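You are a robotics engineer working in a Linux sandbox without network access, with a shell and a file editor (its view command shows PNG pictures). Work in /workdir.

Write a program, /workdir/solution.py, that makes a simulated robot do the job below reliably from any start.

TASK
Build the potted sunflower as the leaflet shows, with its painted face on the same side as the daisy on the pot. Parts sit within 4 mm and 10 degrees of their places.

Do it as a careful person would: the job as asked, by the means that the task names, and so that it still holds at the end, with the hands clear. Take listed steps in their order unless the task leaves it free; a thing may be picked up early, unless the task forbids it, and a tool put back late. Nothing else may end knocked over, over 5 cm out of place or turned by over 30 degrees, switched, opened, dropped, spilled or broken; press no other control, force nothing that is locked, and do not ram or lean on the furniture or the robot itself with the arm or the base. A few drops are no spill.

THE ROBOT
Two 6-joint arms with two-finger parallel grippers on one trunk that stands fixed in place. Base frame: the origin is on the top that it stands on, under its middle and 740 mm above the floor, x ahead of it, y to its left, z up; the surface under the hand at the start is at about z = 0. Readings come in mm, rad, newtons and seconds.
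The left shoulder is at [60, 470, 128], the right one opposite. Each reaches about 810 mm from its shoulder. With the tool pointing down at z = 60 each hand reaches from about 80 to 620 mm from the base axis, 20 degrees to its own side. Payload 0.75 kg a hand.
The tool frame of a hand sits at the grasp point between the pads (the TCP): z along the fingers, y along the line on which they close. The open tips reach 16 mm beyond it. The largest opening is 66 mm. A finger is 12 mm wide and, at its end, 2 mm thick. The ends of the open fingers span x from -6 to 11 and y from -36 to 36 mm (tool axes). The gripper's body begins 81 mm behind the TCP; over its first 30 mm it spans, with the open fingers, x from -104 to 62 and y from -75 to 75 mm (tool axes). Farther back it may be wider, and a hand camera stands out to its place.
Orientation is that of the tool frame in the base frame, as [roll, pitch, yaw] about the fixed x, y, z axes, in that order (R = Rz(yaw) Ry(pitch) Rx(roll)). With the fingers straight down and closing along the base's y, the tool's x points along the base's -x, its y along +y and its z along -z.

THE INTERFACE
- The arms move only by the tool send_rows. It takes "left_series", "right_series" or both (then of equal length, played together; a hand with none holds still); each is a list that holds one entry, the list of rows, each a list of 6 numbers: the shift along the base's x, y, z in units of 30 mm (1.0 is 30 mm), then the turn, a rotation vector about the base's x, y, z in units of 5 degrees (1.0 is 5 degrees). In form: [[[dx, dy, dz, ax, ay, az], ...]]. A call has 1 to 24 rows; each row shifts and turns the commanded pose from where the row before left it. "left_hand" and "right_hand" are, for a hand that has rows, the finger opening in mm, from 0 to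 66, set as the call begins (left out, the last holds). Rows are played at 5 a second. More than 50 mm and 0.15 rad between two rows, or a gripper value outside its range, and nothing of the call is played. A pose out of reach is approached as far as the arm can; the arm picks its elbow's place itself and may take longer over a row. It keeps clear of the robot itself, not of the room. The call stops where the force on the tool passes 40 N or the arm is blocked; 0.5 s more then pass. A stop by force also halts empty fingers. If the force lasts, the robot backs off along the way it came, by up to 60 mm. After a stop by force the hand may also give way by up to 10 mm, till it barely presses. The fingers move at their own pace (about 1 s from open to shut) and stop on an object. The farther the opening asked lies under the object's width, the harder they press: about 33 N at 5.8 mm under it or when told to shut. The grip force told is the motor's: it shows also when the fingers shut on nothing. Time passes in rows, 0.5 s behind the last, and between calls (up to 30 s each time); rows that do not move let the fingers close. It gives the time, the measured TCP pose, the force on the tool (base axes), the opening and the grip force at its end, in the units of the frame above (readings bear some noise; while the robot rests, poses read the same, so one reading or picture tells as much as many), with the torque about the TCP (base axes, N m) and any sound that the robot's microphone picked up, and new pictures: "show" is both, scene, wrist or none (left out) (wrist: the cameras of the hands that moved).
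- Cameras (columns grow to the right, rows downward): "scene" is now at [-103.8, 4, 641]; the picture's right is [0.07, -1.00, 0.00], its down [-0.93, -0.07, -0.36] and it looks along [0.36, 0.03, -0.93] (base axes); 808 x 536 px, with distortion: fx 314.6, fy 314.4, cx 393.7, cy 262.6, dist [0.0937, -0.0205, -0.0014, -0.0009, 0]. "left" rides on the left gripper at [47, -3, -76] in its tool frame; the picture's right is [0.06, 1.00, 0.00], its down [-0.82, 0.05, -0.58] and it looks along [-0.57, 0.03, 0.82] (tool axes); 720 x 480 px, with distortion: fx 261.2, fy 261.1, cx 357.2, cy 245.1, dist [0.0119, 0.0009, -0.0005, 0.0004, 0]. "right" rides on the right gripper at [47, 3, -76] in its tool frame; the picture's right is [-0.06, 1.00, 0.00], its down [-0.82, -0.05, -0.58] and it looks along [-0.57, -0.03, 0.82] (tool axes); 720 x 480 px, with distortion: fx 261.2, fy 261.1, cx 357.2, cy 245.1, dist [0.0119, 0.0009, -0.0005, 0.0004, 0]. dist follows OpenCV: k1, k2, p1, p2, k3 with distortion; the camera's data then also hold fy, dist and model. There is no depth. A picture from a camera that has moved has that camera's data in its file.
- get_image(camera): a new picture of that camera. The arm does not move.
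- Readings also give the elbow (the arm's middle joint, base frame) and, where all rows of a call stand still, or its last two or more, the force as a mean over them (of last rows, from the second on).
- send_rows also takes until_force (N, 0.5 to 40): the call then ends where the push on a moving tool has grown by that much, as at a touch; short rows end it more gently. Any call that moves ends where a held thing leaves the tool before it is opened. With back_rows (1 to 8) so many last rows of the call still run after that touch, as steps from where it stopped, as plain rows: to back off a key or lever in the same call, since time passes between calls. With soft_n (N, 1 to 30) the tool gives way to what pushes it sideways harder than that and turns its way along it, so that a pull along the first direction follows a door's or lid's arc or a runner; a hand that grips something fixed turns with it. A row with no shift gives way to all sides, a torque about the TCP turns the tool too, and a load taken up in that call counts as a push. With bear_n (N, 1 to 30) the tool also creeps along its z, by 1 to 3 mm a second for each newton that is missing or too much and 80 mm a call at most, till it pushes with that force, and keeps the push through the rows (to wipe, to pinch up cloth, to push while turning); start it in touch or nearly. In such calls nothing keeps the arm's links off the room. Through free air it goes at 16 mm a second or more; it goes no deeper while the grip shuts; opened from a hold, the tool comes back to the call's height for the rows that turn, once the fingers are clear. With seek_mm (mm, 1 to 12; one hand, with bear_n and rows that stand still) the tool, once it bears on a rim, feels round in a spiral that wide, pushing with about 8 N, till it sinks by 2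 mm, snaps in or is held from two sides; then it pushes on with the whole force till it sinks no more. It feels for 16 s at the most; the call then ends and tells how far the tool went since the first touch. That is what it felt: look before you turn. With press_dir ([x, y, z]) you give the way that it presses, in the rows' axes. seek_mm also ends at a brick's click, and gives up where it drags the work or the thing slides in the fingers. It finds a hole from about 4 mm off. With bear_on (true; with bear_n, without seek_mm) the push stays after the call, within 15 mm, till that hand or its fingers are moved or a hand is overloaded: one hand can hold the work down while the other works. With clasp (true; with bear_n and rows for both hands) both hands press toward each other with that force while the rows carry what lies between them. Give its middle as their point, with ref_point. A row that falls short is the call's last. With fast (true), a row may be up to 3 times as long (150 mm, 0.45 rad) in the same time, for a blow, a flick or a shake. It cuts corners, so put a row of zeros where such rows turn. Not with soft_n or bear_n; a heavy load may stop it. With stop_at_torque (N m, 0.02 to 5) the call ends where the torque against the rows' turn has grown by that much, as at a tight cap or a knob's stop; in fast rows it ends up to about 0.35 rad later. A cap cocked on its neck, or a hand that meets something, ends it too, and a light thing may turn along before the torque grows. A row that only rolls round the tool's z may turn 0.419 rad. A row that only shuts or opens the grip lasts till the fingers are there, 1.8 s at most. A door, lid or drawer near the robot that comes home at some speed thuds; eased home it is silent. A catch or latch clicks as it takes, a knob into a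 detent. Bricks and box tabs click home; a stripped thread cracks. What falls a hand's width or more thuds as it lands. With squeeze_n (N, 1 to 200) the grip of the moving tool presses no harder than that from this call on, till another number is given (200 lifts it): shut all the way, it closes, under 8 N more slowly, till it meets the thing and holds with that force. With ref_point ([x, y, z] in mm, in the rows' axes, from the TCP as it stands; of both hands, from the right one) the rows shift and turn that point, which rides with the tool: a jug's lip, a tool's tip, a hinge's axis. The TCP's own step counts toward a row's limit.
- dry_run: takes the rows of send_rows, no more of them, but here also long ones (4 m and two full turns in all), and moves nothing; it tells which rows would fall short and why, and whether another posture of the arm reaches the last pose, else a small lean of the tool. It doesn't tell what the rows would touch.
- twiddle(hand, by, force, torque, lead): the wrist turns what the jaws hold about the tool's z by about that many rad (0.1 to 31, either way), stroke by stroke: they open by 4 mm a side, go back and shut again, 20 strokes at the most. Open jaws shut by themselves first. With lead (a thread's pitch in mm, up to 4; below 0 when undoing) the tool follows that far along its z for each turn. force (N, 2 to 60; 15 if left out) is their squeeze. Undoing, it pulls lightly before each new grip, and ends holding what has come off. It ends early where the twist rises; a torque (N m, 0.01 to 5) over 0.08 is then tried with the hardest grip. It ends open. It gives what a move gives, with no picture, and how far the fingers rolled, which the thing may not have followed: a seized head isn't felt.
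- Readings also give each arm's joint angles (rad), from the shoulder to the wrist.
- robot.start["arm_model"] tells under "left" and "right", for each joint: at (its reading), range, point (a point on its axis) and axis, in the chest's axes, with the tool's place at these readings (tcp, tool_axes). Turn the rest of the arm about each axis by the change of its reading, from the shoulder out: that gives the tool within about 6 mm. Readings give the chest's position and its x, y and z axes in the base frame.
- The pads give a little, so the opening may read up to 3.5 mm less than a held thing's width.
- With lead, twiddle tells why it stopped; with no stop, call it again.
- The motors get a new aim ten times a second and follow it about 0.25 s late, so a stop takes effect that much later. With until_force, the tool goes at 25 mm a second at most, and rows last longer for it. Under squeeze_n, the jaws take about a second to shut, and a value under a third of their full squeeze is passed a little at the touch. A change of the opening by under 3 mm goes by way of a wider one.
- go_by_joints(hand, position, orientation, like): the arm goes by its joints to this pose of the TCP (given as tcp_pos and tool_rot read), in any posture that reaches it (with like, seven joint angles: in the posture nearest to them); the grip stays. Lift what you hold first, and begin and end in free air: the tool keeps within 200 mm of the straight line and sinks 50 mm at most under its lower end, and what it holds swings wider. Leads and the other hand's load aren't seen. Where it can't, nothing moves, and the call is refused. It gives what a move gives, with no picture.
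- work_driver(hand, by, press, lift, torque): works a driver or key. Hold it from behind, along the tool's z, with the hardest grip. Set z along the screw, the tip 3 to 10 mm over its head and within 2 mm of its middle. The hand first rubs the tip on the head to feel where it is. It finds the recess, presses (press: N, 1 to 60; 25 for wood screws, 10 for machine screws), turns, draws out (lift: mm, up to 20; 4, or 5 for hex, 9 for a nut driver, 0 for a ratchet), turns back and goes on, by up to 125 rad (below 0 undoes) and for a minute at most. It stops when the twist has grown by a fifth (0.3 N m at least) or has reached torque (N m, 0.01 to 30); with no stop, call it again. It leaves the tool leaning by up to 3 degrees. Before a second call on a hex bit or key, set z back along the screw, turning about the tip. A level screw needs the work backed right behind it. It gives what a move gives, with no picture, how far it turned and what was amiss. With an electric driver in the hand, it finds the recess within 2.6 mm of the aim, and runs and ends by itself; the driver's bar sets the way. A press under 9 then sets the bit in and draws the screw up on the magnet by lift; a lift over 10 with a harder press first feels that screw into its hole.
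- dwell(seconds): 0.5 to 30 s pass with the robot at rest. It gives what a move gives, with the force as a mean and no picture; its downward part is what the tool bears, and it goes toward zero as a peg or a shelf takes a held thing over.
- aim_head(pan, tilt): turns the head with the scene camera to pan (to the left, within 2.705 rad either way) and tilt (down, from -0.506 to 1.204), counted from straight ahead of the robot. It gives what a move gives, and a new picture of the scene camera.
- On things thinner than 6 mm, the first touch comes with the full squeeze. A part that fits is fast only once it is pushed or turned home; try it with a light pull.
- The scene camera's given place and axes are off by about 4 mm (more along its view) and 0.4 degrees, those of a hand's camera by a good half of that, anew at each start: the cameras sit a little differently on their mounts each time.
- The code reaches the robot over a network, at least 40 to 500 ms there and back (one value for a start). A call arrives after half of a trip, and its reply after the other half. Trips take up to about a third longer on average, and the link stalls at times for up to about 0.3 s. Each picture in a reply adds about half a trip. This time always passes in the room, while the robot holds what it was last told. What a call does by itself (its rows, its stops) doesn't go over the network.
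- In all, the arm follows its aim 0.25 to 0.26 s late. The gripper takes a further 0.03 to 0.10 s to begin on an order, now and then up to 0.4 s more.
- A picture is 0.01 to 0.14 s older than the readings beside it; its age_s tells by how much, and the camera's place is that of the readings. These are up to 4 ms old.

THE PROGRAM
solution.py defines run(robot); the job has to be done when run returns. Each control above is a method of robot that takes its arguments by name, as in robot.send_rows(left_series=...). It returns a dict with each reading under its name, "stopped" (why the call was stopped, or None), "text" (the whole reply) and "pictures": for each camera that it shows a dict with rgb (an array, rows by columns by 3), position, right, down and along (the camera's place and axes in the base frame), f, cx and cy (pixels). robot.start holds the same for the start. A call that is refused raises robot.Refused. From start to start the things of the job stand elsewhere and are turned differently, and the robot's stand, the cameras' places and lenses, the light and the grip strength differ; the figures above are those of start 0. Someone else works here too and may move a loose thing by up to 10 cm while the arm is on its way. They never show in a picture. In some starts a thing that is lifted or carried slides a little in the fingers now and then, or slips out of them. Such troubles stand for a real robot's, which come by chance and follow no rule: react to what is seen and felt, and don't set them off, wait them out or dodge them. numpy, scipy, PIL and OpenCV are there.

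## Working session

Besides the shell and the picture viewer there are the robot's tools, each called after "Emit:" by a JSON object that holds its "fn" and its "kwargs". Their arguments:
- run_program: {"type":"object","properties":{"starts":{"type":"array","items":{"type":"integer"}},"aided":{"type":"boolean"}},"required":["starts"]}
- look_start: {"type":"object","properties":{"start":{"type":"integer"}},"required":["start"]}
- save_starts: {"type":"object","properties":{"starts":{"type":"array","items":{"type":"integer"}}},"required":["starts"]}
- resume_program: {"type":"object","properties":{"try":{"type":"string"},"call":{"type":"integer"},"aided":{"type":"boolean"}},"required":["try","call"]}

Start 0 reads:
t: 0.0
left_tcp_pos: [348.1, 57.8, 241.7]
left_tool_rot: [3.122, -0.014, 3.134]
left_force: [-0.1, -0.1, 0.8]
left_moment: [0.05, 0.04, 0.01]
left_grip_width: 66.0
left_finger_force: 0.1
left_joint angles: [0.962, 0.646, 0.0, 0.55, 0.0, 1.969, 0.953]
left_elbow: [192.6, 283.5, 331.3]
right_tcp_pos: [429.8, -371.4, 244.4]
right_tool_rot: [-3.135, -0.019, -3.14]
right_force: [-0.5, 0.0, 0.1]
right_moment: [0.0, 0.01, 0.01]
right_grip_width: 66.2
right_finger_force: 0.1
right_joint angles: [0.262, 0.094, 0.0, 1.4, -0.002, 1.669, 0.258]
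right_elbow: [146.0, -447.0, 419.2]
chest position: [0.0, -0.0, 128.0]
chest axes: [[1.0, 0.0, 0.0], [0.0, 1.0, 0.0], [0.0, 0.0, 1.0]]
head pan, tilt: [0.072, 1.201]
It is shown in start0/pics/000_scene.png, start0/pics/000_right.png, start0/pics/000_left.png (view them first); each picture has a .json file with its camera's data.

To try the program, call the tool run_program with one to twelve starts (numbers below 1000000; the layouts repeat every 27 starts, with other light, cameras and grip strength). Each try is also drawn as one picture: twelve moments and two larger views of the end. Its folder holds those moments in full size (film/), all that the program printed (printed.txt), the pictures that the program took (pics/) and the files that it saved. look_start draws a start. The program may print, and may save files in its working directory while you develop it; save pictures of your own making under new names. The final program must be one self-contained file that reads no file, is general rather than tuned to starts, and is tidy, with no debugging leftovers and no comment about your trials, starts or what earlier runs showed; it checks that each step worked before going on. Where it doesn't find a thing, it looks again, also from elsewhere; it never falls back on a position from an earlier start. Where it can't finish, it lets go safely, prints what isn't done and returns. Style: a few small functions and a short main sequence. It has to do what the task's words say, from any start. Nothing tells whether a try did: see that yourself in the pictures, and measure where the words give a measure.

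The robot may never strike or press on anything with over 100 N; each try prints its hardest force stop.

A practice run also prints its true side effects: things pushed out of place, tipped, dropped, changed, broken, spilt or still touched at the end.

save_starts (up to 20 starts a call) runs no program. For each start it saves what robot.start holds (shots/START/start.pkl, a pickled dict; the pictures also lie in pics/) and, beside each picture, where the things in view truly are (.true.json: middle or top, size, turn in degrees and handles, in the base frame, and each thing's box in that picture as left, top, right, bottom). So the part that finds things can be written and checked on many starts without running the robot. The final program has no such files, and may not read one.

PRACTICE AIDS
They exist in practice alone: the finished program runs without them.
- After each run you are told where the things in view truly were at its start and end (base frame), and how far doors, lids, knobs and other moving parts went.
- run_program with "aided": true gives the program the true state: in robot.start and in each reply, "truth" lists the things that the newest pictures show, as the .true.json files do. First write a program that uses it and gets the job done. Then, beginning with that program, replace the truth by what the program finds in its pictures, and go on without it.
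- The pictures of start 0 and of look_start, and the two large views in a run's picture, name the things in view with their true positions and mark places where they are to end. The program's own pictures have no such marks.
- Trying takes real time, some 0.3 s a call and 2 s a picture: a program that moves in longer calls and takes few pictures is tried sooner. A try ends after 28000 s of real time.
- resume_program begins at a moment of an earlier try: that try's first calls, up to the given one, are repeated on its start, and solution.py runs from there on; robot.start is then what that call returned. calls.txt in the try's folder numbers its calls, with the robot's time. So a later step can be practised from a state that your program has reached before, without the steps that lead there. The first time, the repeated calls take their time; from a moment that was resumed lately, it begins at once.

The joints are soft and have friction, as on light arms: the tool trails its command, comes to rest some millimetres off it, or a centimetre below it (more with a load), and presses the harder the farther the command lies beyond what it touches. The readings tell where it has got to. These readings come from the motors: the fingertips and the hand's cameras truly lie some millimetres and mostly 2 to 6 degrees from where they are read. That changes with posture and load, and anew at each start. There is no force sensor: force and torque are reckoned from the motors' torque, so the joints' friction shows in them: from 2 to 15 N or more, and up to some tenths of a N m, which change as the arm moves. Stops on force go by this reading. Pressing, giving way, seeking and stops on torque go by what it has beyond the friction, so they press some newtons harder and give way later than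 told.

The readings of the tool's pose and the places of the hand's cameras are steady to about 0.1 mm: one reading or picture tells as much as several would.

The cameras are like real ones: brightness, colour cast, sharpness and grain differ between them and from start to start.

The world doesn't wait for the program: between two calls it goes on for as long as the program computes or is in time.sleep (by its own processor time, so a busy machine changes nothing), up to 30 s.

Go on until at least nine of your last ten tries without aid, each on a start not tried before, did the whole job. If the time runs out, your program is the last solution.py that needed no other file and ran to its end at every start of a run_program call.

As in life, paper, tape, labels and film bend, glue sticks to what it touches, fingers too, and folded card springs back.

```bash
cd /workdir; ls -laR . | head -50; cat start0/pics/*.json
```

```text
.:
total 16
drwxr-xr-x  4 agent agent 4096 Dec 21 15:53 .
drwxr-xr-x 22 root  root  4096 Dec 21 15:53 ..
drwxr-xr-x  2 agent agent 4096 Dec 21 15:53 pics
drwxr-xr-x  3 agent agent 4096 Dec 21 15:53 start0

./pics:
total 8
drwxr-xr-x 2 agent agent 4096 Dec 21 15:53 .
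drwxr-xr-x 4 agent agent 4096 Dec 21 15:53 ..

./start0:
total 12
drwxr-xr-x 3 agent agent 4096 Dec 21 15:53 .
drwxr-xr-x 4 agent agent 4096 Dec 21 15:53 ..
drwxr-xr-x 2 agent agent 4096 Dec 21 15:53 pics

./start0/pics:
total 1296
drwxr-xr-x 2 agent agent   4096 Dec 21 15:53 .
drwxr-xr-x 3 agent agent   4096 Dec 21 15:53 ..
-rw-r--r-- 1 agent agent    272 Jan  1  1970 000_left.json
-rw-r--r-- 1 agent agent 421890 Jan  1  1970 000_left.png
-rw-r--r-- 1 agent agent    273 Jan  1  1970 000_right.json
-rw-r--r-- 1 agent agent 344769 Jan  1  1970 000_right.png
-rw-r--r-- 1 agent agent    273 Jan  1  1970 000_scene.json
-rw-r--r-- 1 agent agent 529076 Jan  1  1970 000_scene.png
{"position": [301.4, 53.8, 318.2], "right": [-0.0505, 0.9985, 0.0213], "down": [0.8246, 0.0297, 0.5649], "along": [0.5633, 0.0461, -0.8249], "f": 261.2, "cx": 357.2, "cy": 245.1, "fy": 261.1, "dist": [0.0119, 0.0009, -0.0005, 0.0004, 0], "model": "radial", "age_s": 0.012}{"position": [384.0, -367.9, 320.8], "right": [0.0592, 0.9982, -0.006], "down": [0.8272, -0.0457, 0.56], "along": [0.5588, -0.0381, -0.8285], "f": 261.2, "cx": 357.2, "cy": 245.1, "fy": 261.1, "dist": [0.0119, 0.0009, -0.0005, 0.0004, 0], "model": "radial", "age_s": 0.029}{"position": [-103.8, 4.0, 641.0], "right": [0.0714, -0.9974, 0.0], "down": [-0.9297, -0.0665, -0.3624], "along": [0.3614, 0.0259, -0.932], "f": 314.6, "cx": 393.7, "cy": 262.6, "fy": 314.4, "dist": [0.0937, -0.0205, -0.0014, -0.0009, 0], "model": "radial", "age_s": 0.036}
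```

View /workdir/start0/pics/000_scene.png

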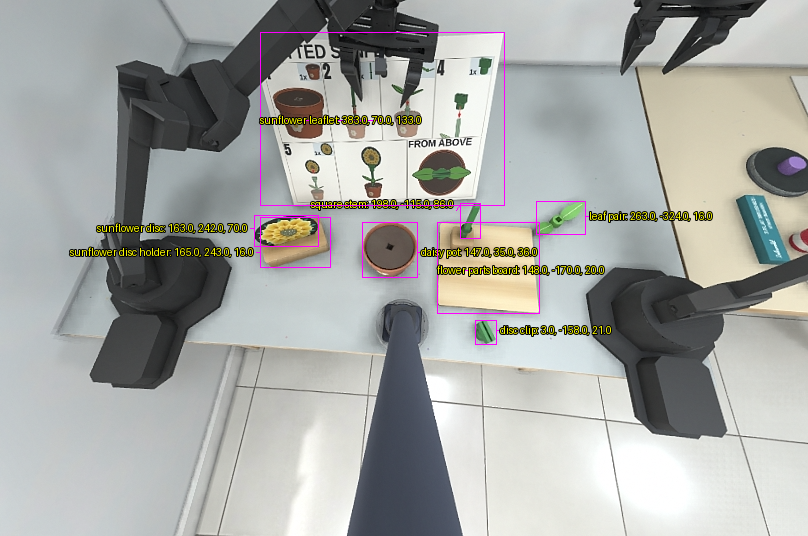

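View /workdir/start0/pics/000_right.png

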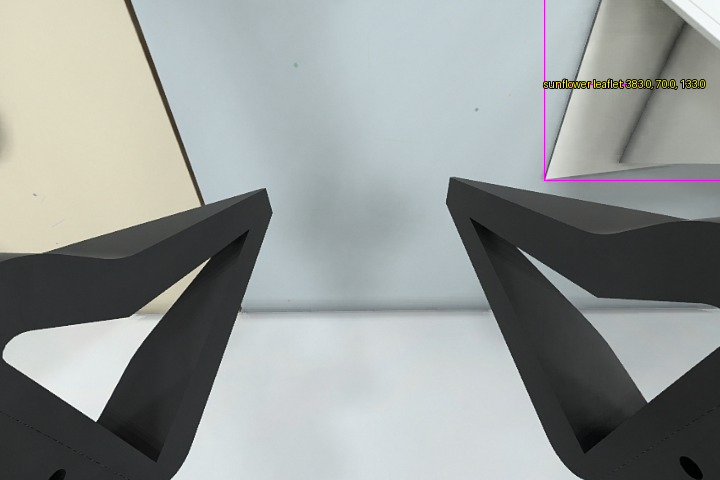

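View /workdir/start0/pics/000_left.png

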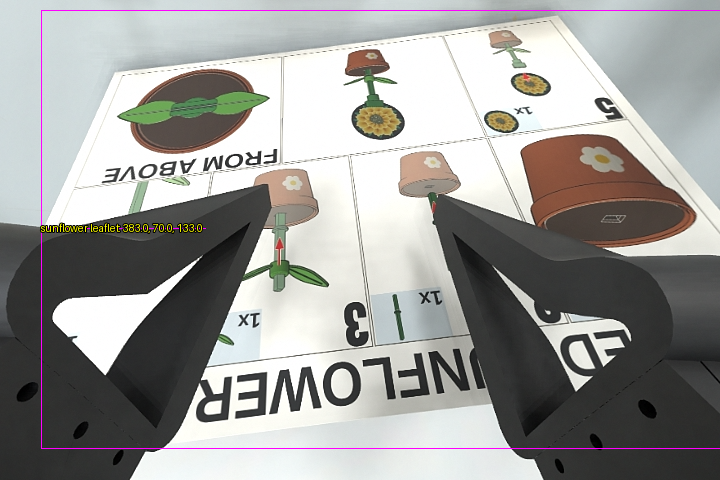

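Emit:
{"fn": "save_starts", "kwargs": {"starts": [0,1,2,3,4,5,6,7,8,9,10,11,12,13]}}

```text
shots/0: start.pkl, pics/000_scene.true.json, pics/000_right.true.json, pics/000_left.true.json
shots/1: start.pkl, pics/000_scene.true.json, pics/000_right.true.json, pics/000_left.true.json
shots/2: start.pkl, pics/000_scene.true.json, pics/000_right.true.json, pics/000_left.true.json
shots/3: start.pkl, pics/000_scene.true.json, pics/000_right.true.json, pics/000_left.true.json
shots/4: start.pkl, pics/000_scene.true.json, pics/000_right.true.json, pics/000_left.true.json
shots/5: start.pkl, pics/000_scene.true.json, pics/000_right.true.json, pics/000_left.true.json
shots/6: start.pkl, pics/000_scene.true.json, pics/000_right.true.json, pics/000_left.true.json
shots/7: start.pkl, pics/000_scene.true.json, pics/000_right.true.json, pics/000_left.true.json
shots/8: start.pkl, pics/000_scene.true.json, pics/000_right.true.json, pics/000_left.true.json
shots/9: start.pkl, pics/000_scene.true.json, pics/000_right.true.json, pics/000_left.true.json
shots/10: start.pkl, pics/000_scene.true.json, pics/000_right.true.json, pics/000_left.true.json
shots/11: start.pkl, pics/000_scene.true.json, pics/000_right.true.json, pics/000_left.true.json
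shots/12: start.pkl, pics/000_scene.true.json, pics/000_right.true.json, pics/000_left.true.json
shots/13: start.pkl, pics/000_scene.true.json, pics/000_right.true.json, pics/000_left.true.json
```

Emit:
{"fn": "look_start", "kwargs": {"start": 1}}

```text
t: 0.0
left_tcp_pos: [336.8, 107.0, 242.7]
left_tool_rot: [3.124, -0.014, 3.136]
left_force: [-0.2, 0.7, 0.1]
left_moment: [0.01, -0.01, 0.02]
left_grip_width: 66.0
left_finger_force: 0.1
left_joint angles: [0.92, 0.38, 0.0, 0.997, 0.0, 1.787, 0.913]
left_elbow: [161.3, 340.5, 382.6]
right_tcp_pos: [303.2, -181.2, 279.6]
right_tool_rot: [-3.126, -0.014, -3.137]
right_force: [-0.7, 1.0, -0.3]
right_moment: [0.01, 0.05, -0.02]
right_grip_width: 66.0
right_finger_force: 0.0
right_joint angles: [0.871, 0.094, 0.0, 1.281, 0.002, 1.787, 0.864]
right_elbow: [114.4, -403.7, 423.3]
chest position: [-0.1, -0.0, 127.9]
chest axes: [[1.0, 0.0, 0.0], [0.0, 1.0, 0.0], [0.0, 0.0, 1.0]]
head pan, tilt: [0.105, 1.115]
pictures: runs/002_start1/pics/000_scene.png, runs/002_start1/pics/000_right.png, runs/002_start1/pics/000_left.png
```

```bash
cd /workdir; ls shots/0 shots/0/pics; cat shots/0/pics/000_scene.true.json; echo; python3 -c "
import pickle
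s=pickle.load(open('shots/0/start.pkl','rb'))
for k,v in s.items():
    if k=='pictures':
        for c,p in v.items(): print(c,{a:(b if a!='rgb' else b.shape) for a,b in p.items()})
    else: print(k,repr(v))
"; nproc; free -g; python3 -c "import cv2,scipy,numpy;print(cv2.__version__,scipy.__version__,numpy.__version__)"; pip list 2>/dev/null
```

```text
shots/0:
pics
start.pkl

shots/0/pics:
000_left.json
000_left.png
000_left.true.json
000_right.json
000_right.png
000_right.true.json
000_scene.json
000_scene.png
000_scene.true.json
{"time_s": 0.0, "things": [{"name": "daisy pot", "centre": [147.0, 35.0, 36.0], "size": [107.0, 107.0, 72.0], "yaw": -111.0, "tilt": 0, "foot_top_z": [0.0, 72.0], "box": [362, 222, 417, 277]}, {"name": "square stem", "centre": [198.0, -115.0, 86.0], "size": [22.0, 22.0, 150.0], "yaw": -90.0, "tilt": 0, "foot_top_z": [11.0, 161.0], "box": [460, 203, 480, 238]}, {"name": "leaf pair", "centre": [263.0, -324.0, 16.0], "size": [134.0, 29.0, 31.0], "yaw": -53.0, "tilt": 0, "foot_top_z": [0.0, 31.0], "box": [536, 201, 585, 234]}, {"name": "disc clip", "centre": [3.0, -158.0, 21.0], "size": [40.0, 26.0, 41.0], "yaw": 25.0, "tilt": 0, "foot_top_z": [0.0, 41.0], "box": [475, 320, 496, 344]}, {"name": "sunflower disc", "centre": [163.0, 242.0, 70.0], "size": [120.0, 120.0, 1.0], "yaw": -67.0, "tilt": 93, "foot_top_z": [10.0, 130.0], "box": [254, 215, 318, 246]}, {"name": "sunflower leaflet", "centre": [383.0, 70.0, 133.0], "size": [420.0, 193.0, 265.0], "yaw": -83.0, "tilt": 0, "foot_top_z": [0.0, 265.0], "box": [260, 32, 504, 205]}, {"name": "sunflower disc holder", "centre": [165.0, 243.0, 16.0], "size": [130.0, 70.0, 32.0], "yaw": -67.0, "tilt": 0, "foot_top_z": [0.0, 32.0], "box": [260, 217, 330, 267]}, {"name": "flower parts board", "centre": [148.0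, -170.0, 20.0], "size": [200.0, 190.0, 39.0], "yaw": -90.0, "tilt": 0, "foot_top_z": [0.0, 39.0], "box": [437, 222, 539, 313]}]}
stopped None
text 't: 0.0\nleft_tcp_pos: [348.1, 57.8, 241.7]\nleft_tool_rot: [3.122, -0.014, 3.134]\nleft_force: [-0.1, -0.1, 0.8]\nleft_moment: [0.05, 0.04, 0.01]\nleft_grip_width: 66.0\nleft_finger_force: 0.1\nleft_joint angles: [0.962, 0.646, 0.0, 0.55, 0.0, 1.969, 0.953]\nleft_elbow: [192.6, 283.5, 331.3]\nright_tcp_pos: [429.8, -371.4, 244.4]\nright_tool_rot: [-3.135, -0.019, -3.14]\nright_force: [-0.5, 0.0, 0.1]\nright_moment: [0.0, 0.01, 0.01]\nright_grip_width: 66.2\nright_finger_force: 0.1\nright_joint angles: [0.262, 0.094, 0.0, 1.4, -0.002, 1.669, 0.258]\nright_elbow: [146.0, -447.0, 419.2]\nchest position: [0.0, -0.0, 128.0]\nchest axes: [[1.0, 0.0, 0.0], [0.0, 1.0, 0.0], [0.0, 0.0, 1.0]]\nhead pan, tilt: [0.072, 1.201]'
t 0.0
left_tcp_pos [348.1, 57.8, 241.7]
left_tool_rot [3.122, -0.014, 3.134]
left_force [-0.1, -0.1, 0.8]
left_moment [0.05, 0.04, 0.01]
left_grip_width 66.0
left_finger_force 0.1
left_joint angles [0.962, 0.646, 0.0, 0.55, 0.0, 1.969, 0.953]
left_elbow [192.6, 283.5, 331.3]
right_tcp_pos [429.8, -371.4, 244.4]
right_tool_rot [-3.135, -0.019, -3.14]
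right_force [-0.5, 0.0, 0.1]
right_moment [0.0, 0.01, 0.01]
right_grip_width 66.2
right_finger_force 0.1
right_joint angles [0.262, 0.094, 0.0, 1.4, -0.002, 1.669, 0.258]
right_elbow [146.0, -447.0, 419.2]
chest position [0.0, -0.0, 128.0]
chest axes [[1.0, 0.0, 0.0], [0.0, 1.0, 0.0], [0.0, 0.0, 1.0]]
head pan, tilt [0.072, 1.201]
scene {'position': array([-103.8,    4. ,  641. ]), 'right': array([ 0.0714, -0.9974,  0.    ]), 'down': array([-0.9297, -0.0665, -0.3624]), 'along': array([ 0.3614,  0.0259, -0.932 ]), 'f': 314.6, 'cx': 393.7, 'cy': 262.6, 'fy': 314.4, 'dist': array([ 0.0937, -0.0205, -0.0014, -0.0009,  0.    ]), 'model': 'radial', 'age_s': 0.036, 'rgb': (536, 808, 3)}
right {'position': array([ 384. , -367.9,  320.8]), 'right': array([ 0.0592,  0.9982, -0.006 ]), 'down': array([ 0.8272, -0.0457,  0.56  ]), 'along': array([ 0.5588, -0.0381, -0.8285]), 'f': 261.2, 'cx': 357.2, 'cy': 245.1, 'fy': 261.1, 'dist': array([ 0.0119,  0.0009, -0.0005,  0.0004,  0.    ]), 'model': 'radial', 'age_s': 0.029, 'rgb': (480, 720, 3)}
left {'position': array([301.4,  53.8, 318.2]), 'right': array([-0.0505,  0.9985,  0.0213]), 'down': array([0.8246, 0.0297, 0.5649]), 'along': array([ 0.5633,  0.0461, -0.8249]), 'f': 261.2, 'cx': 357.2, 'cy': 245.1, 'fy': 261.1, 'dist': array([ 0.0119,  0.0009, -0.0005,  0.0004,  0.    ]), 'model': 'radial', 'age_s': 0.012, 'rgb': (480, 720, 3)}
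arm_model {'left': {'at': [0.9608, 0.6463, 0.0, 0.55013, 0.0007, 1.96908, 0.95278], 'range': [[-3.05433, 3.05433], [-1.81514, 1.22173], [0.0, 0.0], [0.03491, 3.10669], [-3.05433, 3.05433], [-1.8326, 2.19911], [-3.05433, 3.05433]], 'point': [[60.0, 470.0, -48.0], [60.0, 470.0, 0.0], [60.0, 470.0, 0.0], [190.7, 282.9, 203.7], [297.4, 130.4, 276.8], [350.7, 54.1, 313.4], [349.2, 56.1, 208.7]], 'axis': [[0.0, 0.0, -1.0], [0.8197, 0.5728, 0.0], [0.0, 0.0, 0.0], [0.8197, 0.5728, 0.0], [-0.5332, 0.7629, -0.3657], [0.8198, 0.5726, -0.0007], [0.0143, -0.0193, 0.9997]], 'slides': [False, False, False, False, False, False, False], 'tcp': [347.9, 57.9, 113.7], 'tool_axes': [[-0.9999, 0.0073, 0.0136], [0.0076, 0.9998, 0.0191], [-0.0135, 0.0192, -0.9997]]}, 'right': {'at': [0.26128, 0.09425, 0.0, 1.3994, -0.00087, 1.66836, 0.25813], 'range': [[-3.05433, 3.05433], [-1.81514, 1.22173], [0.0, 0.0], [0.03491, 3.10669], [-3.05433, 3.05433], [-1.8326, 2.19911], [-3.05433, 3.05433]], 'point': [[60.0, -470.0, -48.0], [60.0, -470.0, 0.0], [60.0, -470.0, 0.0], [144.6, -447.4, 293.1], [337.2, -395.9, 308.5], [433.5, -370.1, 316.2], [431.5, -370.8, 211.5]], 'axis': [[0.0, 0.0, 1.0], [-0.2583, 0.9661, 0.0], [0.0, 0.0, 0.0], [-0.2583, 0.9661, 0.0], [0.9632, 0.2576, 0.0771], [-0.2583, 0.9661, -0.0009], [-0.0194, -0.0062, -0.9998]], 'slides': [False, False, False, False, False, False, False], 'tcp': [429.7, -371.3, 116.5], 'tool_axes': [[-0.9998, -0.0023, 0.0186], [-0.0024, 1.0, -0.0061], [-0.0186, -0.0062, -0.9998]]}}
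2
               total        used        free      shared  buff/cache   available
Mem:               3           0           3           0           0           3
Swap:              0           0           0
4.12.0 1.16.1 2.3.5
```

View /workdir/runs/002_start1/pics/000_scene.png

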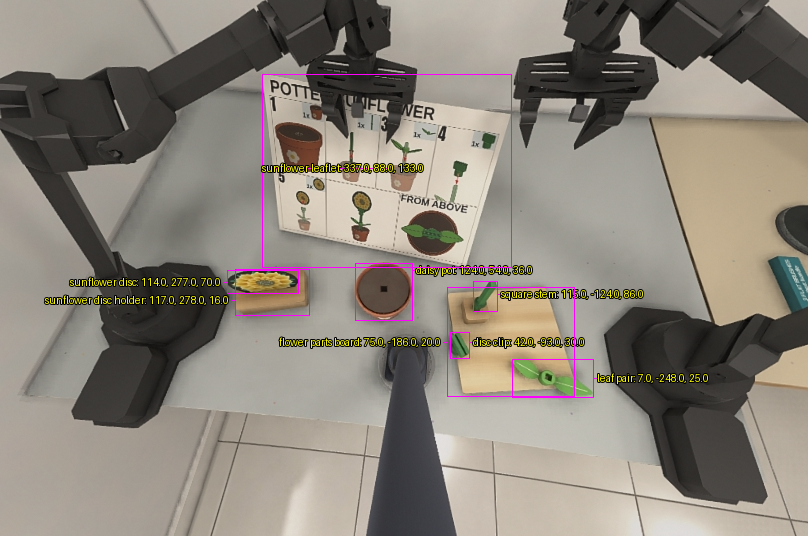

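Emit:
{"fn": "save_starts", "kwargs": {"starts": [14,15,16,17,18,19,20,21,22,23,24,25,26]}}

```text
shots/14: start.pkl, pics/000_scene.true.json, pics/000_right.true.json, pics/000_left.true.json
shots/15: start.pkl, pics/000_scene.true.json, pics/000_right.true.json, pics/000_left.true.json
shots/16: start.pkl, pics/000_scene.true.json, pics/000_right.true.json, pics/000_left.true.json
shots/17: start.pkl, pics/000_scene.true.json, pics/000_right.true.json, pics/000_left.true.json
shots/18: start.pkl, pics/000_scene.true.json, pics/000_right.true.json, pics/000_left.true.json
shots/19: start.pkl, pics/000_scene.true.json, pics/000_right.true.json, pics/000_left.true.json
shots/20: start.pkl, pics/000_scene.true.json, pics/000_right.true.json, pics/000_left.true.json
shots/21: start.pkl, pics/000_scene.true.json, pics/000_right.true.json, pics/000_left.true.json
shots/22: start.pkl, pics/000_scene.true.json, pics/000_right.true.json, pics/000_left.true.json
shots/23: start.pkl, pics/000_scene.true.json, pics/000_right.true.json, pics/000_left.true.json
shots/24: start.pkl, pics/000_scene.true.json, pics/000_right.true.json, pics/000_left.true.json
shots/25: start.pkl, pics/000_scene.true.json, pics/000_right.true.json, pics/000_left.true.json
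shots/26: start.pkl, pics/000_scene.true.json, pics/000_right.true.json, pics/000_left.true.json
```

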